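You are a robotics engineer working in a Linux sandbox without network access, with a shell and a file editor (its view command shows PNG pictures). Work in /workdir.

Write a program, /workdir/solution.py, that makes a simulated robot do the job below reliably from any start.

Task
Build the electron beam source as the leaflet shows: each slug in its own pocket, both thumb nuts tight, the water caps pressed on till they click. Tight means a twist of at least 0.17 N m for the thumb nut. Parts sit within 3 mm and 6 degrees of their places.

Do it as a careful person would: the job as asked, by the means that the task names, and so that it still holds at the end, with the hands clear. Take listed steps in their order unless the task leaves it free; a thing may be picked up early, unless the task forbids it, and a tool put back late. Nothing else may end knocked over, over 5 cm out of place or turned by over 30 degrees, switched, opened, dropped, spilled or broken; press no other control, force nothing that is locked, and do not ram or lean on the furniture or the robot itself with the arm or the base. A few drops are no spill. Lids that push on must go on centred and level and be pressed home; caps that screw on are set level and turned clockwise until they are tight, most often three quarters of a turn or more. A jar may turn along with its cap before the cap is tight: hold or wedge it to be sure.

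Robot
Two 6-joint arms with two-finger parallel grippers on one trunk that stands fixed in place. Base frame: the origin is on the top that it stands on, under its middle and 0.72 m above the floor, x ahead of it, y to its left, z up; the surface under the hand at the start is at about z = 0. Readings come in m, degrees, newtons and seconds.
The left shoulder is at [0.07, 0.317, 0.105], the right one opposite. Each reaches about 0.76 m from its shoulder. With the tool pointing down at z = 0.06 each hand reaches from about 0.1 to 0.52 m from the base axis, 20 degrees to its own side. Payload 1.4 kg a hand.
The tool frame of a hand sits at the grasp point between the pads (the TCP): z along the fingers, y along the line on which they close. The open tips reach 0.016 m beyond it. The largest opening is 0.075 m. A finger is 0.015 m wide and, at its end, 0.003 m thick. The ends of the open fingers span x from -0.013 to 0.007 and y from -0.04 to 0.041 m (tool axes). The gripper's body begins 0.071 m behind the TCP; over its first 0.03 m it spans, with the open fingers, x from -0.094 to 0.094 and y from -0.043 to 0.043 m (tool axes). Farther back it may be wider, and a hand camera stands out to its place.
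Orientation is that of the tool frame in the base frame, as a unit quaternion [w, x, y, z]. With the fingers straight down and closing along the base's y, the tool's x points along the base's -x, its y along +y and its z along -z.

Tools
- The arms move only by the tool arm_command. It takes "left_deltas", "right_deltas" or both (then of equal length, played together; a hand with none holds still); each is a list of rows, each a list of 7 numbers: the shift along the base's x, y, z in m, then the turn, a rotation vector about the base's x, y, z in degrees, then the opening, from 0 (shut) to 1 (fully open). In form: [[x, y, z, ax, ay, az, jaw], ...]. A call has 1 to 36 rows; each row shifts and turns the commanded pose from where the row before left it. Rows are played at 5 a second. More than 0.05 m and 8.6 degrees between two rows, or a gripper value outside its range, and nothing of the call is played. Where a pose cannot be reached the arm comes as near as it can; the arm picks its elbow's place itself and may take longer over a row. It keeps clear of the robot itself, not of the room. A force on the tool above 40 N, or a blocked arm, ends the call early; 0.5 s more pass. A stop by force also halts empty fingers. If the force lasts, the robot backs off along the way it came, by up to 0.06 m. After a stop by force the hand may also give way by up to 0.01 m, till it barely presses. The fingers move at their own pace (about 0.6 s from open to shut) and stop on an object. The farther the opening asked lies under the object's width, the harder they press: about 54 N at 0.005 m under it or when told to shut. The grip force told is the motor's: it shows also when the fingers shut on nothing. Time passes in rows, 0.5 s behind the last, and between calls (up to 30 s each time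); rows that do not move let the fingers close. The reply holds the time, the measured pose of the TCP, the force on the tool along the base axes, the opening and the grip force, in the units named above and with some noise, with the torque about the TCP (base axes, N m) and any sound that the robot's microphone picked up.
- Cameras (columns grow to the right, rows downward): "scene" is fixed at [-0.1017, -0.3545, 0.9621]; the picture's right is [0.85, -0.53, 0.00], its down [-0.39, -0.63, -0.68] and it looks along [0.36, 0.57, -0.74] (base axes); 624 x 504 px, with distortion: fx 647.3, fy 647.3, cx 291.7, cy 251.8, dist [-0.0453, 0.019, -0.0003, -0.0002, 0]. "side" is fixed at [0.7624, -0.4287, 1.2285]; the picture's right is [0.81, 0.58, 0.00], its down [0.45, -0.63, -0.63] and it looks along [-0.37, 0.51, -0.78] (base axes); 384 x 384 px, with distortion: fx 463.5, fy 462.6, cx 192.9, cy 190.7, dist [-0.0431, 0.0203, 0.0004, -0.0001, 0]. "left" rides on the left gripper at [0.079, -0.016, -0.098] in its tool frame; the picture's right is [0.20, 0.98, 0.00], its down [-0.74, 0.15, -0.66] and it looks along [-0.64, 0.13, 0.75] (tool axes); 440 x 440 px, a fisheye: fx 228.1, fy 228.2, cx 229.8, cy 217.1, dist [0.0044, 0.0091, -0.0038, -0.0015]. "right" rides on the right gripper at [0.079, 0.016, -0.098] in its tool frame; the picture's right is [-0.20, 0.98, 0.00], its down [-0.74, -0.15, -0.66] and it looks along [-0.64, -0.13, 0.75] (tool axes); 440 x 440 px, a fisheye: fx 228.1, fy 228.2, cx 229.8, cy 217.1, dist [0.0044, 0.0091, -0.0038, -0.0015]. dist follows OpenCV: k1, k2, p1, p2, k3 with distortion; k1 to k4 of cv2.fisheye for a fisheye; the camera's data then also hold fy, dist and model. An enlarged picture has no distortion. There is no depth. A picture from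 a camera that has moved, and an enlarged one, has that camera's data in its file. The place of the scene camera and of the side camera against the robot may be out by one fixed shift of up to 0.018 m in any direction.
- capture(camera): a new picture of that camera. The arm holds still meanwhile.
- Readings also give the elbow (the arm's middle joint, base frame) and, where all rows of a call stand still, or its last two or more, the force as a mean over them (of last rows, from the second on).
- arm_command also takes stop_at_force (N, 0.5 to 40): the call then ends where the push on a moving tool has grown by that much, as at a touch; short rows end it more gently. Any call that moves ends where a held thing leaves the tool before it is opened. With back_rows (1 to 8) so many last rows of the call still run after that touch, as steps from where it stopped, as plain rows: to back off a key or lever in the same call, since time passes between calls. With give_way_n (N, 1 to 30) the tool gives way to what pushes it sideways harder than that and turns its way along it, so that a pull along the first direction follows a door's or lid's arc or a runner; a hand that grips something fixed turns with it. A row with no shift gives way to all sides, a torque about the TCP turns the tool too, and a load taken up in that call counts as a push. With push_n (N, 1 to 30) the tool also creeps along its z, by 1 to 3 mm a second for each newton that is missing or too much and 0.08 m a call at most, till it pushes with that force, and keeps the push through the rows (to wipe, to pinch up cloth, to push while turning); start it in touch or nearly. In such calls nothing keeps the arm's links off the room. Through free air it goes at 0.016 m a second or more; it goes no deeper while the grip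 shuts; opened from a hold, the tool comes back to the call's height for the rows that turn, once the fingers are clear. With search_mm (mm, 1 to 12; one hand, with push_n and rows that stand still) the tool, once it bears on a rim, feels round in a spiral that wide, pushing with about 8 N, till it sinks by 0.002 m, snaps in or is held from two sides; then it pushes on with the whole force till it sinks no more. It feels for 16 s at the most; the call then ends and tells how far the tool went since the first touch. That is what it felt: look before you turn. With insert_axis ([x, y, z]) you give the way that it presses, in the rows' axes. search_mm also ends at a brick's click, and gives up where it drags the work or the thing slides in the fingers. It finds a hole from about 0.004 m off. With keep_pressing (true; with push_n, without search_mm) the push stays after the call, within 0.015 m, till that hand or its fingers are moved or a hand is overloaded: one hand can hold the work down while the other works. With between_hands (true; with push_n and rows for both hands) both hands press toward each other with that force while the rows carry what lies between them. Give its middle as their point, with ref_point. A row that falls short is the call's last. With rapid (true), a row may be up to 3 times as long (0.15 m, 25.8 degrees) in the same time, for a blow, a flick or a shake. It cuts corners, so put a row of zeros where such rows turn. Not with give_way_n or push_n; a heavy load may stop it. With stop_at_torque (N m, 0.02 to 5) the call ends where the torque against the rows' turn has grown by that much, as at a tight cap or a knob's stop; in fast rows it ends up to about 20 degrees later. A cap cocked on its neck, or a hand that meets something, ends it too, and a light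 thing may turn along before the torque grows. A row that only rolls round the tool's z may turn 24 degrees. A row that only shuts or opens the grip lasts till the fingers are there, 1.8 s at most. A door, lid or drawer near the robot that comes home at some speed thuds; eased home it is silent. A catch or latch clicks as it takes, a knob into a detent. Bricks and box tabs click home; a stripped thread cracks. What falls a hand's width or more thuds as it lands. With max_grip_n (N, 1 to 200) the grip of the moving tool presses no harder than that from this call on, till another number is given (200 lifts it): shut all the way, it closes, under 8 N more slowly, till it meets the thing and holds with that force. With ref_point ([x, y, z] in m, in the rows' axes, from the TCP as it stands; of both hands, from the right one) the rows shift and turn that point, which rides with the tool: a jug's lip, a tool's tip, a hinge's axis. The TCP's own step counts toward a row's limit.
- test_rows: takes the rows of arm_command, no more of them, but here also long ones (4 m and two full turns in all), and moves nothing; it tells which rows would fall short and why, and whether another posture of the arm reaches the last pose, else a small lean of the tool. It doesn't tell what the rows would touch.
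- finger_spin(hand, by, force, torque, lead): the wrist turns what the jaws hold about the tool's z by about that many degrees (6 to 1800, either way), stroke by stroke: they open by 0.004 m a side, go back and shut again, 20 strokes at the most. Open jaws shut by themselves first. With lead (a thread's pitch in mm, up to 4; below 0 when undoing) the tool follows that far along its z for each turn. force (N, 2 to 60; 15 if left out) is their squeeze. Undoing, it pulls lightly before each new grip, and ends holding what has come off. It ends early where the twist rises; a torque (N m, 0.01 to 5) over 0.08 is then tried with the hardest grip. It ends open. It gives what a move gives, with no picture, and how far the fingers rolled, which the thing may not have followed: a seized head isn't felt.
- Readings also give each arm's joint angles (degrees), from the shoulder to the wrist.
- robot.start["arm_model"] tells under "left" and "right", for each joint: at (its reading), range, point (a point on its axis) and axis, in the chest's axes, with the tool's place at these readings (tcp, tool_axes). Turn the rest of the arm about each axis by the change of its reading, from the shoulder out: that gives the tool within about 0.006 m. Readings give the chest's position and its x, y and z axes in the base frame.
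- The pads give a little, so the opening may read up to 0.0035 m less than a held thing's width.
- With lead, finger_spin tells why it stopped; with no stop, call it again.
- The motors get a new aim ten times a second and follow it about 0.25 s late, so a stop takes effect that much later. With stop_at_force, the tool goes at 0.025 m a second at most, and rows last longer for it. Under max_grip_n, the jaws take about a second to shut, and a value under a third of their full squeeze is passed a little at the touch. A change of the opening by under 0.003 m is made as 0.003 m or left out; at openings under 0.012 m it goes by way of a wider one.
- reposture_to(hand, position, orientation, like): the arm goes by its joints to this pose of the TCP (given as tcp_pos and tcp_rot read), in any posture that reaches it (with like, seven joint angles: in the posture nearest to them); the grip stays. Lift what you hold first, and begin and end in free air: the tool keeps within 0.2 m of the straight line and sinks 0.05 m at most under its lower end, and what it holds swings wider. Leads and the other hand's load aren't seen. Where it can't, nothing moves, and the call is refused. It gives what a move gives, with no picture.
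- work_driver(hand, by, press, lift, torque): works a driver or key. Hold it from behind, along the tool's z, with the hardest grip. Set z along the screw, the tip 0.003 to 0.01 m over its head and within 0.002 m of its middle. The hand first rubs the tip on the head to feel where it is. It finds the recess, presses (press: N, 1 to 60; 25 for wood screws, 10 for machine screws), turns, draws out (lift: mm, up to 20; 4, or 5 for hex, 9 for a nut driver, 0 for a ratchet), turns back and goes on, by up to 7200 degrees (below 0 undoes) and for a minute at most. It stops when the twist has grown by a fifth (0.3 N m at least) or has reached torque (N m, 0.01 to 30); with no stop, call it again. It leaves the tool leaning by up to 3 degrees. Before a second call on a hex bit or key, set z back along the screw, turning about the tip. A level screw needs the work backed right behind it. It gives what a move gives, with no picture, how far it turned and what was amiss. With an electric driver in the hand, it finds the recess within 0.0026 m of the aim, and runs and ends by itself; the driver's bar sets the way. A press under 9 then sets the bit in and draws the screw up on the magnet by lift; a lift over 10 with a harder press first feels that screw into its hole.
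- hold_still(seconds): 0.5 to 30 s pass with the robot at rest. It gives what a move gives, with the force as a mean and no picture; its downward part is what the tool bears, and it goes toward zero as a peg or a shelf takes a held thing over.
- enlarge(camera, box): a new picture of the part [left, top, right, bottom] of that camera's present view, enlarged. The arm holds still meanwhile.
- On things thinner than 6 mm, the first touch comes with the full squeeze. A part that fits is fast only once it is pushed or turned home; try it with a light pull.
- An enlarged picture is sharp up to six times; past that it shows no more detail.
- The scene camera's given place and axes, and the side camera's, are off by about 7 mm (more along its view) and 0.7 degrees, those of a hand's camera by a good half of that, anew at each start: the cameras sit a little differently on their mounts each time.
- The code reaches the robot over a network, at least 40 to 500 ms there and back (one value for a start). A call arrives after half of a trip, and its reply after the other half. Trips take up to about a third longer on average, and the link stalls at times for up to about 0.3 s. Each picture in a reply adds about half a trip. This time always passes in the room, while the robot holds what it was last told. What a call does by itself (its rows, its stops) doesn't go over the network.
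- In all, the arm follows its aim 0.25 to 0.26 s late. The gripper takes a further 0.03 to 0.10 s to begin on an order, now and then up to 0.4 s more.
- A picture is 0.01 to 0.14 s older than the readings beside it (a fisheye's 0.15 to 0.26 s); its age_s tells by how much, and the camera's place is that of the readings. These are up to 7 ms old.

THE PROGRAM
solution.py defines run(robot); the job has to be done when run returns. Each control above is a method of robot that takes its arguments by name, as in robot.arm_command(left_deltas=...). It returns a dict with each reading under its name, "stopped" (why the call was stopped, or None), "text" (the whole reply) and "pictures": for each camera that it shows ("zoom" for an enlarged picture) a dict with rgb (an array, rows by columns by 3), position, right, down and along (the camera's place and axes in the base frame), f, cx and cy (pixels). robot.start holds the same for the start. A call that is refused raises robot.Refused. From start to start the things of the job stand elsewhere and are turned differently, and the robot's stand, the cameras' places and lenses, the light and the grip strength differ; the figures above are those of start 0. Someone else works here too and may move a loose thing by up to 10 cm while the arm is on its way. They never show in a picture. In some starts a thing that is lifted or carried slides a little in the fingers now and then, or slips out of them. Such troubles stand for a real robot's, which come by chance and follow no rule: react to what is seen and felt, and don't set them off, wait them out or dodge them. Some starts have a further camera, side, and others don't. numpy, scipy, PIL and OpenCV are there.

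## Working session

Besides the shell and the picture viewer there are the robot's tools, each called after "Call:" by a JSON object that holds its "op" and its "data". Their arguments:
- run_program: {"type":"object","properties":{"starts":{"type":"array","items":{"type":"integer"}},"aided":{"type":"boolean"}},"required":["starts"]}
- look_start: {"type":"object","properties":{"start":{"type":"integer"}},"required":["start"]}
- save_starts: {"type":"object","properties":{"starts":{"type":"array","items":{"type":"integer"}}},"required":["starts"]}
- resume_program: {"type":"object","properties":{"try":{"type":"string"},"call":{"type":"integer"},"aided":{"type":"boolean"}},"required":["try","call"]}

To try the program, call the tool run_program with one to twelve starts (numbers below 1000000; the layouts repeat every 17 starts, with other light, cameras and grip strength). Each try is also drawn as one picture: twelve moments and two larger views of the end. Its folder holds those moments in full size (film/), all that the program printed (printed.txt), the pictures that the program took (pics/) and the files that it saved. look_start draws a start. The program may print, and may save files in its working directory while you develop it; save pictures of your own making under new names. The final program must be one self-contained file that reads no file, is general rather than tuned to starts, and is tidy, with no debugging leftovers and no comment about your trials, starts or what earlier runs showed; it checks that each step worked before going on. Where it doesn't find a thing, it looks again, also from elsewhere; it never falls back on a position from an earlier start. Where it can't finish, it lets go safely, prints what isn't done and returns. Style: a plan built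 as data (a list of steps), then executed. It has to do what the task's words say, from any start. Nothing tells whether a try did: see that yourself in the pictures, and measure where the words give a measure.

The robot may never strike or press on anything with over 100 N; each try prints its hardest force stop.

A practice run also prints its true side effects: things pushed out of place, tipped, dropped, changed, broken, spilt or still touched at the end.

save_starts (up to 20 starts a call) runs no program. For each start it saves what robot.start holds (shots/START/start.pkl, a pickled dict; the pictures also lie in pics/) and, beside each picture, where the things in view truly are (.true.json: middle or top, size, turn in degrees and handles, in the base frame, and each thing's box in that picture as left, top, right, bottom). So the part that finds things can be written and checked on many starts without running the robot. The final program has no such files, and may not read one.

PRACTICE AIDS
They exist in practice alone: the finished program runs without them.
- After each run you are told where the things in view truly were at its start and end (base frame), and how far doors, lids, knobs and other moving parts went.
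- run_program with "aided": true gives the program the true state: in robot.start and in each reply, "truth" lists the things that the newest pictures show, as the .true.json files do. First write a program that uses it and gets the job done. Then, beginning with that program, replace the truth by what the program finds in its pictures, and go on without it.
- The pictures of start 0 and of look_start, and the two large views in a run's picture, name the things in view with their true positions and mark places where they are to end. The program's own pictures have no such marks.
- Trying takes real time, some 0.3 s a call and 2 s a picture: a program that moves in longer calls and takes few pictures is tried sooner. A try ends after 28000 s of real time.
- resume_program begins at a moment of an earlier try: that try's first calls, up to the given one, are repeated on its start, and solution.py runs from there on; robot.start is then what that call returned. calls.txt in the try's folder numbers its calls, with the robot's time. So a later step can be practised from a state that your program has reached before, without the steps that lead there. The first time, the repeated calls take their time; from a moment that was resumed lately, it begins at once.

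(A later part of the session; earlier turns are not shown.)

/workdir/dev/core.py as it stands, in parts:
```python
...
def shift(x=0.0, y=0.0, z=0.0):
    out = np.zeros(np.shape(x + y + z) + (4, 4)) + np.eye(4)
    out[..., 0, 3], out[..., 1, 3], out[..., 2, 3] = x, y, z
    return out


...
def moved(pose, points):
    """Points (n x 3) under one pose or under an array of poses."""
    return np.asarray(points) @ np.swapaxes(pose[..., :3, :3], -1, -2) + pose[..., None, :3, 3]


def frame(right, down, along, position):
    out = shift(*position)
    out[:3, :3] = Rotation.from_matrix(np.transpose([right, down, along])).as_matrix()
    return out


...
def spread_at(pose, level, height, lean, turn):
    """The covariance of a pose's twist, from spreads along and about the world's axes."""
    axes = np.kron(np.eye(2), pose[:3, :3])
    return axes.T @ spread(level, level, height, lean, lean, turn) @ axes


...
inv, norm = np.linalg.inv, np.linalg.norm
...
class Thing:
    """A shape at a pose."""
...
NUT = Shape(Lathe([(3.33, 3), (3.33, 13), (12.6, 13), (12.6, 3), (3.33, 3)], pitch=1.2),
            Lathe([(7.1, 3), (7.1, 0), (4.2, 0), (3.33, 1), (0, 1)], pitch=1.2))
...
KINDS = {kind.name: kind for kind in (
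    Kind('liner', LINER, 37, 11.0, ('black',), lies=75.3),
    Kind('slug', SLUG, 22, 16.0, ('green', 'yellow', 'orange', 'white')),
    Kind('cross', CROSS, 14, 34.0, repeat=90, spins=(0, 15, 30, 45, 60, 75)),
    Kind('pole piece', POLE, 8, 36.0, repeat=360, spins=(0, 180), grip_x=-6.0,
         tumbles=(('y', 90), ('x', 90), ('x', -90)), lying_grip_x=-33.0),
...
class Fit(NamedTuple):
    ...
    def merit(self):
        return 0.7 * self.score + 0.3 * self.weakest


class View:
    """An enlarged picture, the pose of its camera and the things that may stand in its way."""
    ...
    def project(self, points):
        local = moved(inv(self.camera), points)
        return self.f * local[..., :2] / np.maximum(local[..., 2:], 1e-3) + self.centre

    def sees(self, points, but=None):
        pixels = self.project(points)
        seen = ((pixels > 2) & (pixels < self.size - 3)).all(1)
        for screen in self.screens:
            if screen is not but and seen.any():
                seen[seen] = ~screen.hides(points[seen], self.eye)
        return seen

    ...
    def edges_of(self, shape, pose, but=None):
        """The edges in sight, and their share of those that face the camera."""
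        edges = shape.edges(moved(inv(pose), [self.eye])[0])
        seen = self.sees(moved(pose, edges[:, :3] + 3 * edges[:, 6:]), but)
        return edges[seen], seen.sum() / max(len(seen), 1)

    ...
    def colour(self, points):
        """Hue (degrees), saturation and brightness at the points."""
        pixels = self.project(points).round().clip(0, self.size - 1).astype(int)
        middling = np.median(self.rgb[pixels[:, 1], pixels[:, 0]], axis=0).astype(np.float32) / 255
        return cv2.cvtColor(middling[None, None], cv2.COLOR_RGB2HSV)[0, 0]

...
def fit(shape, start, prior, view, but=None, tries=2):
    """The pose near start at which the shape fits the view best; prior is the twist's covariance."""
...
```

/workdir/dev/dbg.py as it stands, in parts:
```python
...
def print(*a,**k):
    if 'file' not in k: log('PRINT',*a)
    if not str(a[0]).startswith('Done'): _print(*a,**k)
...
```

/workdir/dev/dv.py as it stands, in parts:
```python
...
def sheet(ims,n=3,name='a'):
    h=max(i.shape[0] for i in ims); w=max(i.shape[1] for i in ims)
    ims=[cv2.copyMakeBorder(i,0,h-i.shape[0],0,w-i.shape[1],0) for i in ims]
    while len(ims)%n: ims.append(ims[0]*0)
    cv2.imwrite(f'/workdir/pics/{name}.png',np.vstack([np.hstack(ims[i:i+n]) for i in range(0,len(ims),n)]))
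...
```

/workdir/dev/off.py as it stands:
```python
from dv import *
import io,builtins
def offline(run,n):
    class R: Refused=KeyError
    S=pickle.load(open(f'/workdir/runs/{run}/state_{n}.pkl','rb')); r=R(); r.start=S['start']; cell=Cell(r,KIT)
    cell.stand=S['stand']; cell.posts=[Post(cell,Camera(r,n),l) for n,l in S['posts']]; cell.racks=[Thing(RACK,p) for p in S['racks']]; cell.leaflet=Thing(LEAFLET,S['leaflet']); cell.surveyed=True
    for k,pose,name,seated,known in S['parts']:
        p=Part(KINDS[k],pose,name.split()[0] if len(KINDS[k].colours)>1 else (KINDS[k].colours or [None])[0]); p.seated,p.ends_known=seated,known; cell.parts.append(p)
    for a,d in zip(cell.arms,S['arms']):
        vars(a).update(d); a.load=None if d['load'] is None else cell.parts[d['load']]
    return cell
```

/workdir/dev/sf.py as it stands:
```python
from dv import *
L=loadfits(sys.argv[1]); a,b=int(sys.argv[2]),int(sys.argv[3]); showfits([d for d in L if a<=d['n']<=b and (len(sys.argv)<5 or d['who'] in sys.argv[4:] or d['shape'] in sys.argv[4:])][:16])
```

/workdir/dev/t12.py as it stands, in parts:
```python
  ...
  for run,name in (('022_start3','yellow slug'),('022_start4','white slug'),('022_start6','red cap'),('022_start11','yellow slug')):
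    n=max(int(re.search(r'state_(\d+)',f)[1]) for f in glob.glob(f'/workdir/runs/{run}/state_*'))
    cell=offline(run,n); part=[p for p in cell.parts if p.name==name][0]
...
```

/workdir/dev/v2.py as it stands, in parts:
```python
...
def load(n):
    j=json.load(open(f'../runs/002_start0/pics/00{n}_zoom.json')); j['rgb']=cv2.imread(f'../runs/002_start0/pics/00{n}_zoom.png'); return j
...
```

Call:
{"op": "run_program", "data": {"starts": [124,125,126,127,128,129,131,132,133,134,135,136]}}

```text
start 124: the program ran to its end; ended at 1333 s after 795 calls; force stops 0; side effects: none; picture: runs/041_start124/film.png
truly, at the start (base frame, m): crucible liner middle [0.195, 0.189, 0.009], turned 102.0 degrees; copper slug middle [0.195, 0.032, 0.012], turned -55.0 degrees; crucible liner middle [0.385, 0.33, 0.009], turned -67.0 degrees; alumina slug middle [0.517, 0.168, 0.012], turned -144.0 degrees; crucible liner middle [0.27, 0.141, 0.009], turned 177.0 degrees; nitride slug middle [0.419, 0.267, 0.012], turned -65.0 degrees; crucible liner middle [0.134, 0.194, 0.009], turned 73.0 degrees; chromia slug middle [0.508, 0.331, 0.012], turned 66.0 degrees; divider cross middle [0.418, 0.172, 0.026], turned -169.0 degrees; pole piece middle [0.455, -0.205, 0.038], turned -90.0 degrees; pole piece middle [0.455, -0.275, 0.038], turned 90.0 degrees; ceramic insulator middle [0.271, -0.381, 0.009], turned -60.0 degrees; ceramic insulator middle [0.412, -0.149, 0.009], turned 12.0 degrees; emitter block middle [0.396, -0.393, 0.007], turned 94.0 degrees; thumb nut middle [0.266, -0.302, 0.007], turned -36.0 degrees; thumb nut middle [0.196, -0.291, 0.007], turned 99.0 degrees
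truly, at the end (base frame, m): crucible liner middle [0.385, -0.05, 0.052], turned 73.0 degrees; copper slug middle [0.334, 0.001, 0.059], turned -166.0 degrees; crucible liner middle [0.384, 0.0, 0.052], turned -110.0 degrees; alumina slug middle [0.335, -0.049, 0.059], turned 174.0 degrees; crucible liner middle [0.334, -0.05, 0.052], turned 162.0 degrees; nitride slug middle [0.384, -0.05, 0.059], turned -99.0 degrees; crucible liner middle [0.335, 0.0, 0.051], turned 108.0 degrees; chromia slug middle [0.384, 0.001, 0.059], turned 21.0 degrees; divider cross middle [0.359, -0.026, 0.068], turned -180.0 degrees; pole piece middle [0.36, 0.06, 0.045], turned -90.0 degrees; pole piece middle [0.36, -0.11, 0.045], turned -90.0 degrees; ceramic insulator middle [0.252, 0.001, 0.021], turned 42.0 degrees; ceramic insulator middle [0.252, -0.051, 0.021], turned 161.0 degrees; emitter block middle [0.252, -0.025, 0.037], turned -90.0 degrees; thumb nut middle [0.252, 0.001, 0.051], turned 12.0 degrees; thumb nut middle [0.252, -0.051, 0.051], turned -141.0 degrees
missing {} leaflet [ 233.5 -113.8    0.     0.     0.    -4. ]
all done
cpu 67 calls 795

start 125: the program ran to its end; ended at 1756 s after 1009 calls; force stops 0; side effects: none; picture: runs/041_start125/film.png
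truly, at the start (base frame, m): crucible liner middle [0.064, 0.094, 0.009], turned 28.0 degrees; copper slug middle [0.351, 0.115, 0.012], turned 36.0 degrees; crucible liner middle [0.195, 0.257, 0.009], turned 2.0 degrees; alumina slug middle [0.22, 0.351, 0.012], turned 81.0 degrees; crucible liner middle [0.457, 0.016, 0.009], turned 98.0 degrees; nitride slug middle [0.347, 0.182, 0.012], turned 131.0 degrees; crucible liner middle [0.265, 0.102, 0.009], turned -74.0 degrees; chromia slug middle [0.284, 0.207, 0.012], turned -51.0 degrees; divider cross middle [0.475, 0.275, 0.026], turned 135.0 degrees; pole piece middle [0.405, -0.205, 0.038], turned -90.0 degrees; pole piece middle [0.405, -0.275, 0.038], turned 90.0 degrees; ceramic insulator middle [0.203, 0.126, 0.009], turned 90.0 degrees; ceramic insulator middle [0.502, -0.275, 0.009], turned 133.0 degrees; emitter block middle [0.257, -0.375, 0.007], turned -102.0 degrees; thumb nut middle [0.393, -0.351, 0.007], turned 142.0 degrees; thumb nut middle [0.14, -0.233, 0.007], turned 132.0 degrees
truly, at the end (base frame, m): crucible liner middle [0.335, -0.049, 0.051], turned -68.0 degrees; copper slug middle [0.285, 0.0, 0.059], turned 77.0 degrees; crucible liner middle [0.285, 0.0, 0.051], turned -91.0 degrees; alumina slug middle [0.286, -0.051, 0.059], turned 115.0 degrees; crucible liner middle [0.284, -0.05, 0.052], turned 73.0 degrees; nitride slug middle [0.335, -0.05, 0.059], turned 103.0 degrees; crucible liner middle [0.335, 0.0, 0.051], turned 18.0 degrees; chromia slug middle [0.335, 0.002, 0.058], turned 33.0 degrees; divider cross middle [0.31, -0.025, 0.068], turned 90.0 degrees; pole piece middle [0.31, 0.06, 0.045], turned -90.0 degrees; pole piece middle [0.31, -0.11, 0.045],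 turned -90.0 degrees; ceramic insulator middle [0.202, 0.001, 0.021], turned 91.0 degrees; ceramic insulator middle [0.202, -0.051, 0.021], turned -53.0 degrees; emitter block middle [0.202, -0.025, 0.037], turned 89.0 degrees; thumb nut middle [0.202, 0.001, 0.051], turned -138.0 degrees; thumb nut middle [0.202, -0.051, 0.051], turned 172.0 degrees
missing {} leaflet [231.9   0.7   0.    0.    0.   -0.3]
Trouble: the right arm did not get there: stopped in row 6 (right hand): the held thing left the tool; the commanded pose is now the measured one
LOST pole piece [ 110.6 -181.6   54.9]
Trouble: the nut stops at +5 mm from its seat
Trouble: the blue cap does not click
all done
cpu 100 calls 1009

start 126: the program ran to its end; ended at 1284 s after 866 calls; force stops 0; side effects: none; picture: runs/041_start126/film.png
truly, at the start (base frame, m): crucible liner middle [0.116, 0.466, 0.009], turned -106.0 degrees; copper slug middle [0.271, 0.474, 0.012], turned 9.0 degrees; crucible liner middle [0.233, 0.415, 0.009], turned 22.0 degrees; alumina slug middle [0.516, 0.55, 0.012], turned -108.0 degrees; crucible liner middle [0.524, 0.291, 0.009], turned 78.0 degrees; nitride slug middle [0.185, 0.51, 0.012], turned -36.0 degrees; crucible liner middle [0.416, 0.614, 0.009], turned -154.0 degrees; chromia slug middle [0.313, 0.599, 0.012], turned -165.0 degrees; divider cross middle [0.359, 0.508, 0.026], turned -173.0 degrees; pole piece middle [0.455, 0.045, 0.038], turned -90.0 degrees; pole piece middle [0.455, -0.025, 0.038], turned 90.0 degrees; ceramic insulator middle [0.191, 0.271, 0.009], turned -119.0 degrees; ceramic insulator middle [0.516, -0.077, 0.009], turned 160.0 degrees; emitter block middle [0.507, 0.122, 0.007], turned -165.0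 degrees; thumb nut middle [0.109, -0.02, 0.007], turned -161.0 degrees; thumb nut middle [0.296, 0.084, 0.007], turned 156.0 degrees
truly, at the end (base frame, m): crucible liner middle [0.385, 0.2, 0.052], turned 150.0 degrees; copper slug middle [0.335, 0.25, 0.059], turned -37.0 degrees; crucible liner middle [0.384, 0.251, 0.052], turned -20.0 degrees; alumina slug middle [0.335, 0.199, 0.059], turned -163.0 degrees; crucible liner middle [0.334, 0.2, 0.052], turned 59.0 degrees; nitride slug middle [0.385, 0.199, 0.059], turned -68.0 degrees; crucible liner middle [0.335, 0.25, 0.052], turned -34.0 degrees; chromia slug middle [0.384, 0.25, 0.059], turned -152.0 degrees; divider cross middle [0.36, 0.225, 0.068], turned -90.0 degrees; pole piece middle [0.36, 0.31, 0.045], turned -90.0 degrees; pole piece middle [0.36, 0.14, 0.045], turned -90.0 degrees; ceramic insulator middle [0.252, 0.251, 0.021], turned 121.0 degrees; ceramic insulator middle [0.252, 0.199, 0.021], turned -155.0 degrees; emitter block middle [0.251, 0.225, 0.037], turned 90.0 degrees; thumb nut middle [0.252, 0.251, 0.051], turned -98.0 degrees; thumb nut middle [0.252, 0.199, 0.051], turned 172.0 degrees
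missing {} leaflet [236.2  36.9   0.    0.    0.   -1.1]
all done
cpu 65 calls 866

start 127: the program ran to its end; ended at 1555 s after 918 calls; force stops 0; side effects: none; picture: runs/041_start127/film.png
truly, at the start (base frame, m): crucible liner middle [0.143, -0.069, 0.009], turned 73.0 degrees; copper slug middle [0.282, 0.099, 0.012], turned 163.0 degrees; crucible liner middle [0.113, 0.165, 0.009], turned -39.0 degrees; alumina slug middle [0.279, 0.29, 0.012], turned 169.0 degrees; crucible liner middle [0.522, 0.057, 0.009], turned 61.0 degrees; nitride slug middle [0.214, -0.059, 0.012], turned 101.0 degrees; crucible liner middle [0.27, 0.047, 0.009], turned 101.0 degrees; chromia slug middle [0.386, 0.107, 0.012], turned -92.0 degrees; divider cross middle [0.487, 0.185, 0.026], turned -19.0 degrees; pole piece middle [0.455, -0.255, 0.038], turned -90.0 degrees; pole piece middle [0.455, -0.325, 0.038], turned 90.0 degrees; ceramic insulator middle [0.182, -0.209, 0.009], turned 77.0 degrees; ceramic insulator middle [0.539, -0.139, 0.009], turned -11.0 degrees; emitter block middle [0.316, -0.424, 0.007], turned -178.0 degrees; thumb nut middle [0.546, -0.434, 0.007], turned -166.0 degrees; thumb nut middle [0.199, -0.5, 0.007], turned 64.0 degrees
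truly, at the end (base frame, m): crucible liner middle [0.385, -0.051, 0.052], turned -71.0 degrees; copper slug middle [0.334, -0.049, 0.059], turned 48.0 degrees; crucible liner middle [0.335, -0.05, 0.052], turned -148.0 degrees; alumina slug middle [0.335, -0.101, 0.059], turned 7.0 degrees; crucible liner middle [0.335, -0.1, 0.052], turned 34.0 degrees; nitride slug middle [0.385, -0.1, 0.059], turned 18.0 degrees; crucible liner middle [0.385, -0.101, 0.052], turned 57.0 degrees; chromia slug middle [0.386, -0.052, 0.059], turned 63.0 degrees; divider cross middle [0.36, -0.076, 0.068], turned -90.0 degrees; pole piece middle [0.36, 0.01, 0.045], turned -90.0 degrees; pole piece middle [0.36, -0.16, 0.045], turned -90.0 degrees; ceramic insulator middle [0.252, -0.049, 0.021], turned 175.0 degrees; ceramic insulator middle [0.252, -0.101, 0.021], turned 20.0 degrees; emitter block middle [0.252, -0.075, 0.037], turned -90.0 degrees; thumb nut middle [0.252, -0.101, 0.051], turned 107.0 degrees; thumb nut middle [0.252, -0.049, 0.051], turned 156.0 degrees
missing {} leaflet [234.   15.3   0.    0.    0.   -2.2]
Trouble: the hand cannot reach there
all done
cpu 72 calls 918

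start 128: the program ran to its end; ended at 1521 s after 997 calls; force stops 0; side effects: none; picture: runs/041_start128/film.png
truly, at the start (base frame, m): crucible liner middle [0.179, 0.521, 0.009], turned 42.0 degrees; copper slug middle [0.154, 0.409, 0.012], turned -37.0 degrees; crucible liner middle [0.247, 0.352, 0.009], turned -43.0 degrees; alumina slug middle [0.38, 0.544, 0.012], turned 82.0 degrees; crucible liner middle [0.295, 0.608, 0.009], turned 22.0 degrees; nitride slug middle [0.55, 0.425, 0.012], turned -90.0 degrees; crucible liner middle [0.187, 0.196, 0.009], turned 48.0 degrees; chromia slug middle [0.444, 0.555, 0.012], turned -149.0 degrees; divider cross middle [0.387, 0.38, 0.026], turned -38.0 degrees; pole piece middle [0.455, 0.045, 0.038], turned -90.0 degrees; pole piece middle [0.455, -0.025, 0.038], turned 90.0 degrees; ceramic insulator middle [0.405, -0.1, 0.009], turned 39.0 degrees; ceramic insulator middle [0.285, 0.039, 0.009], turned 66.0 degrees; emitter block middle [0.06, -0.115, 0.007], turned -54.0 degrees; thumb nut middle [0.359, -0.092, 0.007], turned -55.0 degrees; thumb nut middle [0.406, 0.103, 0.007], turned 9.0 degrees
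truly, at the end (base frame, m): crucible liner middle [0.384, 0.25, 0.052], turned -40.0 degrees; copper slug middle [0.336, 0.25, 0.059], turned -135.0 degrees; crucible liner middle [0.335, 0.199, 0.052], turned -115.0 degrees; alumina slug middle [0.335, 0.2, 0.059], turned 113.0 degrees; crucible liner middle [0.385, 0.2, 0.052], turned 8.0 degrees; nitride slug middle [0.384, 0.2, 0.059], turned -125.0 degrees; crucible liner middle [0.335, 0.25, 0.052], turned 31.0 degrees; chromia slug middle [0.384, 0.251, 0.059], turned -172.0 degrees; divider cross middle [0.359, 0.224, 0.068], turned 0.0 degrees; pole piece middle [0.36, 0.31, 0.045], turned -90.0 degrees; pole piece middle [0.36, 0.14, 0.045], turned -90.0 degrees; ceramic insulator middle [0.252, 0.199, 0.021], turned 71.0 degrees; ceramic insulator middle [0.252, 0.251, 0.021], turned 24.0 degrees; emitter block middle [0.251, 0.224, 0.037], turned -90.0 degrees; thumb nut middle [0.252, 0.199, 0.051], turned -132.0 degrees; thumb nut middle [0.252, 0.251, 0.051], turned 72.0 degrees
missing {} leaflet [240.7   4.5   0.    0.    0.    0.3]
all done
cpu 97 calls 997

start 129: the program ran to its end; ended at 1595 s after 943 calls; force stops 0; side effects: none; picture: runs/041_start129/film.png
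truly, at the start (base frame, m): crucible liner middle [0.41, 0.571, 0.009], turned -121.0 degrees; copper slug middle [0.103, 0.505, 0.012], turned 53.0 degrees; crucible liner middle [0.265, 0.577, 0.009], turned 93.0 degrees; alumina slug middle [0.26, 0.456, 0.012], turned -168.0 degrees; crucible liner middle [0.428, 0.3, 0.009], turned 170.0 degrees; nitride slug middle [0.159, 0.188, 0.012], turned -135.0 degrees; crucible liner middle [0.187, 0.406, 0.009], turned -89.0 degrees; chromia slug middle [0.303, 0.418, 0.012], turned -106.0 degrees; divider cross middle [0.425, 0.422, 0.026], turned 34.0 degrees; pole piece middle [0.405, -0.005, 0.038], turned -90.0 degrees; pole piece middle [0.405, -0.075, 0.038], turned 90.0 degrees; ceramic insulator middle [0.172, 0.354, 0.009], turned -107.0 degrees; ceramic insulator middle [0.423, 0.159, 0.009], turned -60.0 degrees; emitter block middle [0.215, 0.03, 0.007], turned 124.0 degrees; thumb nut middle [0.445, 0.066, 0.007], turned 100.0 degrees; thumb nut middle [0.08, 0.125, 0.007], turned 72.0 degrees
truly, at the end (base frame, m): crucible liner middle [0.285, 0.199, 0.052], turned -77.0 degrees; copper slug middle [0.284, 0.2, 0.059], turned -39.0 degrees; crucible liner middle [0.334, 0.149, 0.052], turned 85.0 degrees; alumina slug middle [0.285, 0.15, 0.059], turned 129.0 degrees; crucible liner middle [0.334, 0.2, 0.052], turned 140.0 degrees; nitride slug middle [0.334, 0.149, 0.059], turned -69.0 degrees; crucible liner middle [0.284, 0.15, 0.051], turned -180.0 degrees; chromia slug middle [0.333, 0.2, 0.059], turned -151.0 degrees; divider cross middle [0.309, 0.175, 0.068], turned 0.0 degrees; pole piece middle [0.31, 0.26, 0.045], turned -90.0 degrees; pole piece middle [0.31, 0.09, 0.045], turned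 -90.0 degrees; ceramic insulator middle [0.202, 0.149, 0.021], turned 106.0 degrees; ceramic insulator middle [0.202, 0.201, 0.021], turned -152.0 degrees; emitter block middle [0.202, 0.175, 0.037], turned 89.0 degrees; thumb nut middle [0.202, 0.149, 0.051], turned 82.0 degrees; thumb nut middle [0.202, 0.201, 0.051], turned 127.0 degrees
missing {} leaflet [216.8 -63.1   0.    0.    0.   -1.2]
Trouble: the red cap does not click
all done
cpu 73 calls 943

start 131: the program ran to its end; ended at 2112 s after 1136 calls; force stops 0; side effects: none; picture: runs/041_start131/film.png
truly, at the start (base frame, m): crucible liner middle [0.142, 0.105, 0.009], turned -169.0 degrees; copper slug middle [0.535, 0.235, 0.012], turned 72.0 degrees; crucible liner middle [0.261, 0.122, 0.009], turned -126.0 degrees; alumina slug middle [0.282, 0.24, 0.012], turned 97.0 degrees; crucible liner middle [0.163, -0.031, 0.009], turned 2.0 degrees; nitride slug middle [0.224, 0.331, 0.012], turned 80.0 degrees; crucible liner middle [0.228, 0.227, 0.009], turned -21.0 degrees; chromia slug middle [0.236, 0.041, 0.012], turned -103.0 degrees; divider cross middle [0.421, 0.159, 0.026], turned -86.0 degrees; pole piece middle [0.455, -0.255, 0.038], turned -90.0 degrees; pole piece middle [0.455, -0.325, 0.038], turned 90.0 degrees; ceramic insulator middle [0.232, -0.2, 0.009], turned 58.0 degrees; ceramic insulator middle [0.181, -0.393, 0.009], turned -7.0 degrees; emitter block middle [0.127, -0.477, 0.007], turned 159.0 degrees; thumb nut middle [0.178, -0.147, 0.007], turned 178.0 degrees; thumb nut middle [0.363, -0.47, 0.007], turned -121.0 degrees
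truly, at the end (base frame, m): crucible liner middle [0.385, -0.101, 0.052], turned -30.0 degrees; copper slug middle [0.335, -0.049, 0.059], turned 37.0 degrees; crucible liner middle [0.334, -0.1, 0.051], turned -159.0 degrees; alumina slug middle [0.334, -0.099, 0.059], turned -43.0 degrees; crucible liner middle [0.385, -0.05, 0.051], turned -132.0 degrees; nitride slug middle [0.386, -0.101, 0.059], turned -30.0 degrees; crucible liner middle [0.335, -0.05, 0.052], turned 177.0 degrees; chromia slug middle [0.384, -0.051, 0.059], turned -139.0 degrees; divider cross middle [0.359, -0.075, 0.068], turned -89.0 degrees; pole piece middle [0.36, 0.01, 0.045], turned -90.0 degrees; pole piece middle [0.36, -0.16, 0.045], turned -90.0 degrees; ceramic insulator middle [0.252, -0.049, 0.021], turned 61.0 degrees; ceramic insulator middle [0.252, -0.101, 0.021], turned 179.0 degrees; emitter block middle [0.253, -0.075, 0.037], turned -90.0 degrees; thumb nut middle [0.252, -0.049, 0.051], turned -172.0 degrees; thumb nut middle [0.363, -0.47, 0.007], turned -121.0 degrees
missing {'nut': 1} leaflet [219.3  47.    0.    0.    0.    7.5]
Trouble: no nut is found
Trouble: no nut is found
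Trouble: no nut is found
gave up at 16 place the nut at x -93, y -26 mm on the plate
cpu 300 calls 1136

start 132: the program ran to its end; ended at 1530 s after 959 calls; force stops 0; side effects: none; picture: runs/041_start132/film.png
truly, at the start (base frame, m): crucible liner middle [0.132, -0.22, 0.009], turned -68.0 degrees; copper slug middle [0.141, 0.222, 0.012], turned 171.0 degrees; crucible liner middle [0.306, 0.291, 0.009], turned -124.0 degrees; alumina slug middle [0.124, 0.07, 0.012], turned -77.0 degrees; crucible liner middle [0.258, 0.083, 0.009], turned -154.0 degrees; nitride slug middle [0.094, 0.146, 0.012], turned 88.0 degrees; crucible liner middle [0.46, 0.207, 0.009], turned 161.0 degrees; chromia slug middle [0.237, 0.217, 0.012], turned 20.0 degrees; divider cross middle [0.405, 0.075, 0.026], turned -119.0 degrees; pole piece middle [0.405, -0.255, 0.038], turned -90.0 degrees; pole piece middle [0.405, -0.325, 0.038], turned 90.0 degrees; ceramic insulator middle [0.506, -0.373, 0.009], turned -39.0 degrees; ceramic insulator middle [0.333, -0.244, 0.009], turned -175.0 degrees; emitter block middle [0.29, -0.403, 0.007], turned 163.0 degrees; thumb nut middle [0.228, -0.217, 0.007], turned 100.0 degrees; thumb nut middle [0.441, -0.19, 0.007], turned -134.0 degrees
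truly, at the end (base frame, m): crucible liner middle [0.285, -0.05, 0.052], turned 77.0 degrees; copper slug middle [0.286, -0.05, 0.06], turned -148.0 degrees; crucible liner middle [0.335, -0.049, 0.052], turned 71.0 degrees; alumina slug middle [0.285, -0.1, 0.059], turned -112.0 degrees; crucible liner middle [0.334, -0.1, 0.052], turned 175.0 degrees; nitride slug middle [0.333, -0.1, 0.059], turned 19.0 degrees; crucible liner middle [0.285, -0.099, 0.052], turned 116.0 degrees; chromia slug middle [0.335, -0.048, 0.059], turned -112.0 degrees; divider cross middle [0.309, -0.075, 0.068], turned -180.0 degrees; pole piece middle [0.31, 0.01, 0.045], turned -90.0 degrees; pole piece middle [0.31, -0.16, 0.045], turned -90.0 degrees; ceramic insulator middle [0.202, -0.101, 0.021], turned 22.0 degrees; ceramic insulator middle [0.202, -0.049, 0.021], turned -74.0 degrees; emitter block middle [0.202, -0.076, 0.037], turned -90.0 degrees; thumb nut middle [0.202, -0.101, 0.051], turned 123.0 degrees; thumb nut middle [0.202, -0.049, 0.051], turned 175.0 degrees
missing {} leaflet [234.8  -9.2   0.    0.    0.    2.8]
Trouble: the right arm did not get there: row 3 (row 3: the arm would meet the robot's body; short by 0.005 m and 0.0 degrees)
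Trouble: the right arm did not get there: stopped in row 6 (right hand): the held thing left the tool; the commanded pose is now the measured one
LOST nut [ -68.5 -142.3   53.7]
Trouble: the right arm did not get there: stopped in row 6 (right hand): the held thing left the tool; the commanded pose is now the measured one
LOST nut [ -71.  -140.6   54. ]
all done
cpu 94 calls 959

start 133: the program ran to its end; ended at 1736 s after 985 calls; force stops 0; side effects: none; picture: runs/041_start133/film.png
truly, at the start (base frame, m): crucible liner middle [0.575, 0.561, 0.009], turned 6.0 degrees; copper slug middle [0.331, 0.72, 0.012], turned 158.0 degrees; crucible liner middle [0.399, 0.598, 0.009], turned 153.0 degrees; alumina slug middle [0.562, 0.626, 0.012], turned 161.0 degrees; crucible liner middle [0.203, 0.677, 0.009], turned -175.0 degrees; nitride slug middle [0.276, 0.621, 0.012], turned 151.0 degrees; crucible liner middle [0.196, 0.433, 0.009], turned 126.0 degrees; chromia slug middle [0.377, 0.685, 0.012], turned -46.0 degrees; divider cross middle [0.374, 0.477, 0.026], turned 22.0 degrees; pole piece middle [0.455, 0.145, 0.038], turned -90.0 degrees; pole piece middle [0.455, 0.075, 0.038], turned 90.0 degrees; ceramic insulator middle [0.128, 0.182, 0.009], turned 148.0 degrees; ceramic insulator middle [0.582, 0.027, 0.009], turned -163.0 degrees; emitter block middle [0.097, 0.061, 0.007], turned -109.0 degrees; thumb nut middle [0.327, 0.009, 0.007], turned -129.0 degrees; thumb nut middle [0.311, 0.169, 0.007], turned -103.0 degrees
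truly, at the end (base frame, m): crucible liner middle [0.335, 0.349, 0.052], turned 39.0 degrees; copper slug middle [0.335, 0.349, 0.059], turned 105.0 degrees; crucible liner middle [0.334, 0.3, 0.052], turned 3.0 degrees; alumina slug middle [0.335, 0.299, 0.059], turned 146.0 degrees; crucible liner middle [0.384, 0.35, 0.051], turned 68.0 degrees; nitride slug middle [0.383, 0.3, 0.059], turned 48.0 degrees; crucible liner middle [0.384, 0.3, 0.052], turned 87.0 degrees; chromia slug middle [0.384, 0.35, 0.059], turned -80.0 degrees; divider cross middle [0.36, 0.325, 0.068], turned 0.0 degrees; pole piece middle [0.36, 0.41, 0.045], turned -90.0 degrees; pole piece middle [0.36, 0.24, 0.045], turned -90.0 degrees; ceramic insulator middle [0.252, 0.351, 0.021], turned -79.0 degrees; ceramic insulator middle [0.252, 0.299, 0.021], turned -104.0 degrees; emitter block middle [0.252, 0.324, 0.037], turned 90.0 degrees; thumb nut middle [0.252, 0.351, 0.051], turned -64.0 degrees; thumb nut middle [0.252, 0.299, 0.051], turned -69.0 degrees
missing {} leaflet [193.8 -52.9   0.    0.    0.    0.4]
all done
cpu 101 calls 985

start 134: the program ran to its end; ended at 1587 s after 885 calls; force stops 0; side effects: none; picture: runs/041_start134/film.png
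truly, at the start (base frame, m): crucible liner middle [0.509, 0.411, 0.009], turned 78.0 degrees; copper slug middle [0.058, 0.099, 0.012], turned 33.0 degrees; crucible liner middle [0.176, -0.05, 0.009], turned -87.0 degrees; alumina slug middle [0.381, 0.344, 0.012], turned -77.0 degrees; crucible liner middle [0.277, 0.341, 0.009], turned 109.0 degrees; nitride slug middle [0.133, 0.403, 0.012], turned -151.0 degrees; crucible liner middle [0.487, 0.114, 0.009], turned -107.0 degrees; chromia slug middle [0.439, 0.334, 0.012], turned 110.0 degrees; divider cross middle [0.352, 0.176, 0.026], turned -55.0 degrees; pole piece middle [0.455, -0.155, 0.038], turned -90.0 degrees; pole piece middle [0.455, -0.225, 0.038], turned 90.0 degrees; ceramic insulator middle [0.506, -0.298, 0.009], turned 122.0 degrees; ceramic insulator middle [0.183, -0.225, 0.009], turned -136.0 degrees; emitter block middle [0.372, -0.363, 0.007], turned 177.0 degrees; thumb nut middle [0.349, -0.3, 0.007], turned -64.0 degrees; thumb nut middle [0.142, -0.308, 0.007], turned -13.0 degrees
truly, at the end (base frame, m): crucible liner middle [0.336, 0.05, 0.052], turned -57.0 degrees; copper slug middle [0.334, 0.05, 0.059], turned 148.0 degrees; crucible liner middle [0.384, 0.049, 0.052], turned -57.0 degrees; alumina slug middle [0.335, 0.0, 0.059], turned -123.0 degrees; crucible liner middle [0.335, -0.001, 0.052], turned 46.0 degrees; nitride slug middle [0.385, 0.0, 0.06], turned -70.0 degrees; crucible liner middle [0.384, 0.0, 0.052], turned -140.0 degrees; chromia slug middle [0.384, 0.05, 0.06], turned 68.0 degrees; divider cross middle [0.36, 0.024, 0.068], turned -90.0 degrees; pole piece middle [0.36, 0.11, 0.045], turned -90.0 degrees; pole piece middle [0.36, -0.06, 0.045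], turned -90.0 degrees; ceramic insulator middle [0.252, 0.051, 0.021], turned 179.0 degrees; ceramic insulator middle [0.252, -0.001, 0.021], turned -9.0 degrees; emitter block middle [0.252, 0.024, 0.037], turned -90.0 degrees; thumb nut middle [0.252, 0.051, 0.051], turned -94.0 degrees; thumb nut middle [0.252, -0.001, 0.051], turned 26.0 degrees
missing {} leaflet [194.1 104.5   0.    0.    0.   -3. ]
Trouble: the right arm did not get there: stopped in row 5 (right hand): the held thing left the tool; the commanded pose is now the measured one
LOST pole piece [-219.5 -118.5   53.4]
Trouble: the right arm did not get there: row 4 (row 4: the arm would meet the robot's body; short by 0.006 m and 0.0 degrees)
Trouble: the right arm did not get there: stopped in row 19 (right hand): the held thing left the tool; the commanded pose is now the measured one
LOST nut [-204.  -116.5   57.1]
all done
cpu 79 calls 885

start 135: the program ran to its end; ended at 1598 s after 1026 calls; force stops 0; side effects: none; picture: runs/041_start135/film.png
truly, at the start (base frame, m): crucible liner middle [0.202, -0.073, 0.009], turned -67.0 degrees; copper slug middle [0.49, 0.38, 0.012], turned -113.0 degrees; crucible liner middle [0.241, 0.344, 0.009], turned 103.0 degrees; alumina slug middle [0.29, 0.288, 0.012], turned -123.0 degrees; crucible liner middle [0.139, 0.102, 0.009], turned 4.0 degrees; nitride slug middle [0.438, 0.262, 0.012], turned 74.0 degrees; crucible liner middle [0.148, 0.181, 0.009], turned 43.0 degrees; chromia slug middle [0.169, 0.369, 0.012], turned 49.0 degrees; divider cross middle [0.488, 0.156, 0.026], turned 65.0 degrees; pole piece middle [0.455, -0.155, 0.038], turned -90.0 degrees; pole piece middle [0.455, -0.225, 0.038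], turned 90.0 degrees; ceramic insulator middle [0.355, -0.187, 0.009], turned 64.0 degrees; ceramic insulator middle [0.581, -0.274, 0.009], turned 72.0 degrees; emitter block middle [0.281, -0.203, 0.007], turned -132.0 degrees; thumb nut middle [0.479, -0.346, 0.007], turned 17.0 degrees; thumb nut middle [0.207, -0.234, 0.007], turned -118.0 degrees
truly, at the end (base frame, m): crucible liner middle [0.384, 0.0, 0.052], turned -77.0 degrees; copper slug middle [0.335, 0.05, 0.059], turned -172.0 degrees; crucible liner middle [0.334, 0.05, 0.052], turned 33.0 degrees; alumina slug middle [0.335, 0.0, 0.059], turned -60.0 degrees; crucible liner middle [0.385, 0.05, 0.051], turned -56.0 degrees; nitride slug middle [0.384, 0.001, 0.059], turned 29.0 degrees; crucible liner middle [0.335, 0.001, 0.052], turned 116.0 degrees; chromia slug middle [0.385, 0.05, 0.059], turned -175.0 degrees; divider cross middle [0.36, 0.024, 0.068], turned 0.0 degrees; pole piece middle [0.36, 0.11, 0.045], turned -90.0 degrees; pole piece middle [0.36, -0.06, 0.045], turned -90.0 degrees; ceramic insulator middle [0.252, 0.051, 0.021], turned -164.0 degrees; ceramic insulator middle [0.252, -0.001, 0.021], turned 130.0 degrees; emitter block middle [0.252, 0.024, 0.037], turned -90.0 degrees; thumb nut middle [0.252, 0.051, 0.051], turned 75.0 degrees; thumb nut middle [0.252, -0.001, 0.051], turned -59.0 degrees
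missing {} leaflet [225.5  -1.8   0.    0.    0.    0. ]
Trouble: the liner is not where it was
Trouble: the blue cap does not click
all done
cpu 89 calls 1026

start 136: the program ran to its end; ended at 1670 s after 923 calls; force stops 0; side effects: none; picture: runs/041_start136/film.png
truly, at the start (base frame, m): crucible liner middle [0.452, 0.61, 0.009], turned -100.0 degrees; copper slug middle [0.315, 0.649, 0.012], turned -141.0 degrees; crucible liner middle [0.199, 0.286, 0.009], turned 119.0 degrees; alumina slug middle [0.203, 0.439, 0.012], turned -143.0 degrees; crucible liner middle [0.066, 0.688, 0.009], turned 26.0 degrees; nitride slug middle [0.385, 0.663, 0.012], turned 68.0 degrees; crucible liner middle [0.318, 0.732, 0.009], turned -101.0 degrees; chromia slug middle [0.343, 0.458, 0.012], turned -47.0 degrees; divider cross middle [0.309, 0.556, 0.026], turned 11.0 degrees; pole piece middle [0.455, 0.145, 0.038], turned -90.0 degrees; pole piece middle [0.455, 0.075, 0.038], turned 90.0 degrees; ceramic insulator middle [0.305, -0.021, 0.009], turned -143.0 degrees; ceramic insulator middle [0.389, -0.108, 0.009], turned 91.0 degrees; emitter block middle [0.485, 0.235, 0.007], turned -86.0 degrees; thumb nut middle [0.507, -0.015, 0.007], turned 11.0 degrees; thumb nut middle [0.317, 0.106, 0.007], turned -125.0 degrees
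truly, at the end (base frame, m): crucible liner middle [0.385, 0.301, 0.052], turned -143.0 degrees; copper slug middle [0.334, 0.35, 0.059], turned 80.0 degrees; crucible liner middle [0.335, 0.349, 0.052], turned 98.0 degrees; alumina slug middle [0.334, 0.3, 0.059], turned 177.0 degrees; crucible liner middle [0.385, 0.349, 0.051], turned -112.0 degrees; nitride slug middle [0.385, 0.301, 0.059], turned 17.0 degrees; crucible liner middle [0.335, 0.3, 0.052], turned -172.0 degrees; chromia slug middle [0.385, 0.35, 0.059], turned -65.0 degrees; divider cross middle [0.359, 0.325, 0.068], turned -90.0 degrees; pole piece middle [0.36, 0.41, 0.045], turned -90.0 degrees; pole piece middle [0.36, 0.24, 0.045], turned -90.0 degrees; ceramic insulator middle [0.252, 0.351, 0.021], turned -50.0 degrees; ceramic insulator middle [0.252, 0.299, 0.021], turned -61.0 degrees; emitter block middle [0.252, 0.324, 0.037], turned 89.0 degrees; thumb nut middle [0.252, 0.299, 0.051], turned 35.0 degrees; thumb nut middle [0.252, 0.351, 0.051], turned -81.0 degrees
missing {} leaflet [207.3  94.7   0.    0.    0.    3.4]
Trouble: the green slug is not where it was
all done
cpu 87 calls 923
```

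```bash
cd /workdir/dev; grep "detect NUT" ../runs/041_start131/log.txt | cut -c1-140 | head -20; python sf.py 041_start131 0 1200 NUT; cat dbg.py | head -70
```

```text
[43 t78]  fit detect NUT 0.92 w0.88 sh1.00 e111 [ 0.1  0.  -0.  -0.1 -0.3 -4.6] at [-167.4  -71.3   -0. ]
[43 t78]  fit detect NUT 0.54 w0.51 sh1.00 e15 [-1.9  0.7  0.  -0.  -0.   2.1] at [-169.3  -70.7   13. ]
import pickle, time, sys, traceback
np.set_printoptions(linewidth=200,suppress=True,precision=1)
LOG=[]; LOGF=open('log.txt','w'); T0=time.process_time(); STATE={'n':0,'truth':None,'time':0}
def log(*a): print(f'[{STATE["n"]} t{STATE["time"]:.0f}]',*a,file=LOGF,flush=True)
KEYS=('stopped','text','time','truth','pictures')
class Spy:
    def __init__(s,r): s.r=r; s.start=r.start; s.Refused=r.Refused
    def __getattr__(s,name):
        def call(**k):
            out=getattr(s.r,name)(**k); STATE['n']+=1
            if out.get('truth'): STATE['truth']=out['truth']
            STATE['time']=out.get('time',STATE['time'])
            if out.get('stopped'): log('STOP',name,out['stopped'][:110])
            extra={k:v for k,v in out.items() if k not in KEYS and not k.startswith(('left','right','chest','enlarged','head','stop'))}
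            if name!='enlarge' and (extra or any(w in out['text'].lower() for w in('sound','heard','click','thud','crack','short'))): log('TEXT',extra,' | '.join(l for l in out['text'].split('\n') if not l.startswith(('left_','right_','left joints','right joints','chest','time','stopped')))[:300])
            return out
        return call
_fit=fit
SHAPES={id(v):k for k,v in list(globals().items()) if isinstance(v,Shape)}
def fit(shape,start,prior,v,but=None,tries=2):
    f=_fit(shape,start,prior,v,but,tries); who=sys._getframe(1).f_code.co_name
    if who in('examine','sight','measure'): who=sys._getframe(2).f_code.co_name
    if who=='shows': who='confirm'
    if who!='sightings':
        name=SHAPES.get(id(shape),'?')
        log(' fit',who,name,f'{f.score:.2f} w{f.weakest:.2f} sh{f.share:.2f} e{f.evidence:.0f}',step_between(start,f.pose),'at',f.pose[:3,3])
        LOG.append(dict(n=STATE['n'],who=who,shape=name,start=start,prior=prior,pose=f.pose,score=f.score,jpg=cv2.imencode('.jpg',v.rgb,[1,97])[1],f=v.f,cx=v.centre[0]+.4,cy=v.centre[1]+.4,camera=v.camera,truth=STATE['truth'],
            screens=[('balls',s.middles,s.radii) if isinstance(s,Balls) else (SHAPES.get(id(s.shape),'hand'),s.pose) for s in v.screens if s is not but],arm=getattr(v,'arm',None)))
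    return f
_view=Arm.view
def view(self,box):
    v=_view(self,box); v.arm=dict(side=self.side,width=self.width,joints=self.joints,tool=self.tool,errors=self.errors,mount=self.mount,stand=self.cell.stand); return v
Arm.view=view
def traced(f):
    def g(*a,**k):
        log(f.__name__); return f(*a,**k)
    return g
_choose=choose_leg
def choose_leg(cell,parts,step):
    l=_choose(cell,parts,step); log('LEG',step.part,l.arm.side,'cost',round(l.cost),'hold',round(np.degrees(np.arccos(-l.hold[2,2]))),'from',l.start[:3,3],'to',l.end[:3,3],'j',l.arm.joints_for(l.start@l.hold).round(),l.arm.joints_for(l.end@l.hold).round()); return l
_print=print
def print(*a,**k):
    if 'file' not in k: log('PRINT',*a)
    if not str(a[0]).startswith('Done'): _print(*a,**k)
def finish():
    _print('cpu',round(time.process_time()-T0),'calls',STATE['n']); pickle.dump(LOG,open('d.pkl','wb'))
def save_state(cell,tag):
    A=[{k:v for k,v in vars(a).items() if k not in('cell','robot','camera','load','reply')}|{'load':cell.parts.index(a.load) if a.load else None,'reply':{k:v for k,v in a.reply.items() if k!='pictures'}} for a in cell.arms]
    S=dict(arms=A,stand=cell.stand,posts=[(p.camera.name,p.lens) for p in cell.posts],racks=[r.pose for r in cell.racks],leaflet=cell.leaflet.pose,parts=[(p.kind.name,p.pose,p.name,p.seated,p.ends_known) for p in cell.parts],n=STATE['n'],start=STATE['start'])
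    pickle.dump(S,open(f'state_{STATE["n"]}.pkl','wb')); log('STATE',tag,STATE['n'])
def load_state(robot,path):
    S=pickle.load(open(path,'rb')); r=Spy(robot); r.start=STATE['start']=S['start']; STATE['n']=S['n']; cell=Cell(r,KIT)
    cell.stand=S['stand']; cell.posts=[Post(cell,Camera(r,n),l) for n,l in S['posts']]; cell.racks=[Thing(RACK,p) for p in S['racks']]; cell.leaflet=Thing(LEAFLET,S['leaflet']); cell.surveyed=True
    for k,pose,name,seated,known in S['parts']:
        p=Part(KINDS[k],pose,name.split()[0] if len(KINDS[k].colours)>1 else (KINDS[k].colours or [None])[0]); p.seated,p.ends_known=seated,known; cell.parts.append(p)
    for a,d in zip(cell.arms,S['arms']):
        vars(a).update(d); a.load=None if d['load'] is None else cell.parts[d['load']]
    return cell
def begin(robot):
    STATE['start']={k:v for k,v in robot.start.items() if k!='truth'}; cell=Cell(Spy(robot),KIT); persist(cell,survey,tries=4); print('missing',dict(cell.missing()),'leaflet',untwist(cell.leaflet.pose)); return cell
def tr(name): return [(t['centre'],t['yaw'],t['tilt']) for t in STATE['truth'] or [] if name in t['name']]

def wrap(name,after):
    f=globals()[name]
    def g(*a,**k):
        out=f(*a,**k); log(name.upper(),*after(out,*a)); return out
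    globals()[name]=g
wrap('lower',lambda o,arm,*a:(arm.load.name,round(o,1),arm.push))
wrap('feel_in',lambda o,arm,*a:(arm.load.name,round(o,1)))
wrap('locate',lambda o,arm,part,seat:(part.name,o,untwist(inv(seat)@part.pose)))
```

View /workdir/runs/041_start131/film.png

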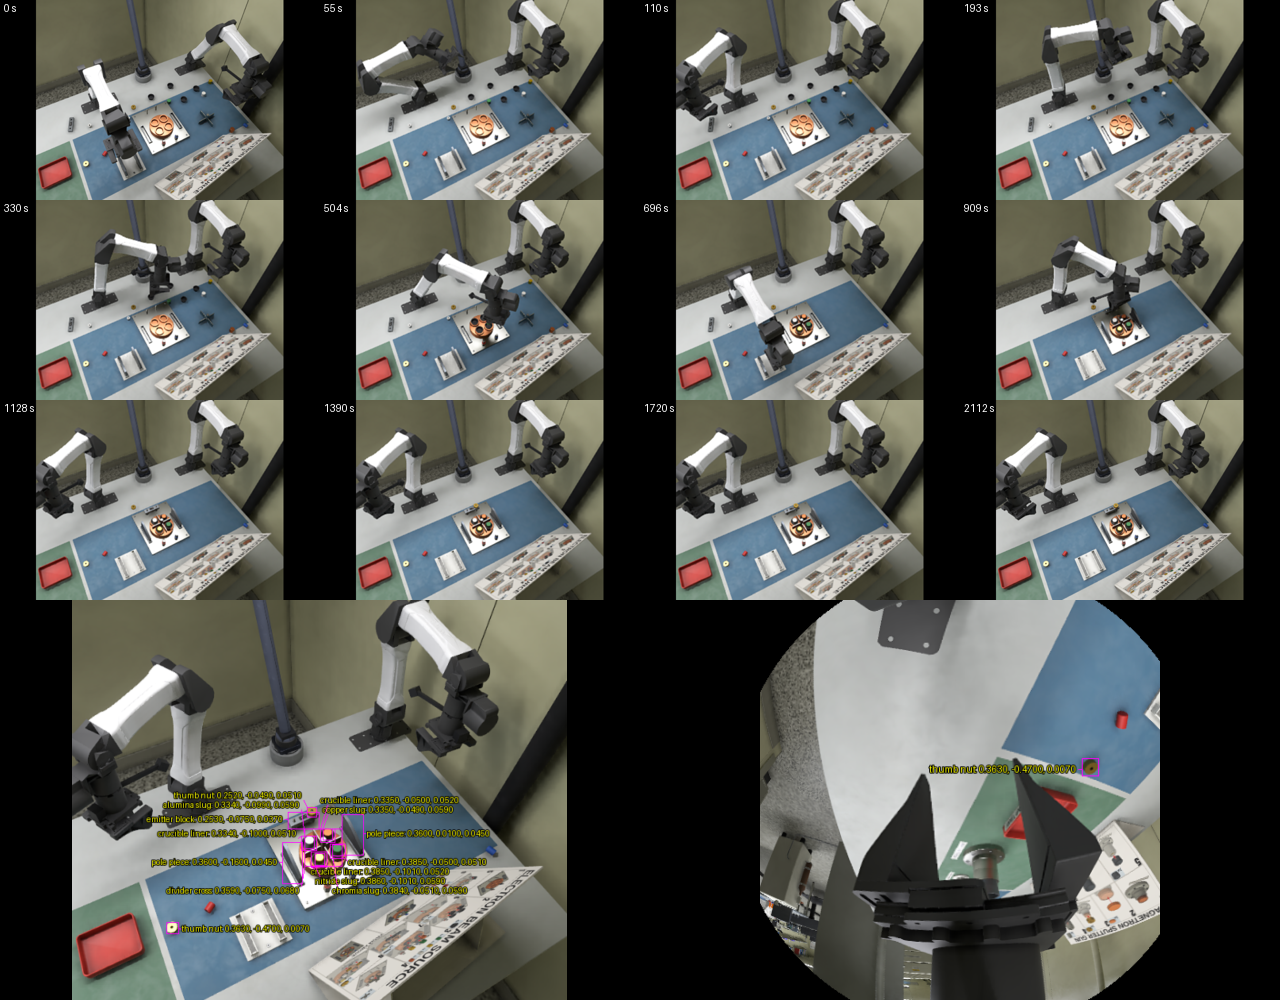

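```bash
cd /workdir/dev; ls ../runs/041_start131 | tr '\n' ' '; cat ../runs/041_start131/pics/$(ls ../runs/041_start131/pics | grep json | sed -n 40p) | tr -d '\n ' | cut -c1-500; echo; cat > t49.py <<'E'
from off import *
import glob,re
run='041_start131'
n=min(int(re.findall(r'state_(\d+)',f)[0]) for f in glob.glob(f'../runs/{run}/state_*'))
cell=offline(run,n); kind=KINDS['nut']; pose=shift(18,-395,0); ims=[]; cnt=Counter()
for f in sorted(glob.glob(f'../runs/{run}/pics/*_zoom.json')):
    j=json.load(open(f)); j=j.get('camera',j)
    for p in cell.posts:
        if norm(np.array(j['position'])*1000-p.camera.reading[:3,3])<1:
            v=View({**j,'rgb':cv2.imread(f[:-4]+'png')[...,::-1]},p.lens)
            if v.sees(moved(pose,NUT.corners)).all():
                cnt[p.camera.name]+=1
                if cnt[p.camera.name]<3:
                    ft=fit(NUT,pose,spread_at(pose,3,.5,.5,8),v); m=Thing(NUT,ft.pose).middle; e=v.edges_of(NUT,ft.pose)[0]
                    print(f[-13:],p.camera.name,round(ft.merit(),2),v.colour(m+.7*(moved(ft.pose,e[:,:3])-m)))
                    c=v.project(m[None])[0].astype(int); ims.append(cv2.resize(v.rgb[max(c[1]-50,0):c[1]+50,max(c[0]-50,0):c[0]+50,::-1],None,fx=3,fy=3))
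print(cnt); sheet(ims,4)
E
python t49.py
```

```text
calls.txt d.pkl film film.png log.txt pics printed.txt solution.py state_1029.pkl state_151.pkl state_184.pkl state_214.pkl state_252.pkl state_281.pkl state_315.pkl state_349.pkl state_382.pkl state_414.pkl state_446.pkl state_476.pkl state_528.pkl state_551.pkl state_581.pkl state_610.pkl state_745.pkl state_826.pkl state_925.pkl {"position":[0.7839,-0.3529,0.9475],"right":[0.4688,0.8833,0.0],"down":[0.7158,-0.3799,-0.5859],"along":[-0.5175,0.2747,-0.8104],"f":1569.7,"cx":-213.2,"cy":125.2,"age_s":0.069}

001_zoom.json scene 0.83 [59.03  0.26  0.94]
003_zoom.json side 0.45 [90.    0.04  0.41]
059_zoom.json scene 0.85 [58.91  0.23  0.94]
Counter({'scene': 15, 'side': 1})
```

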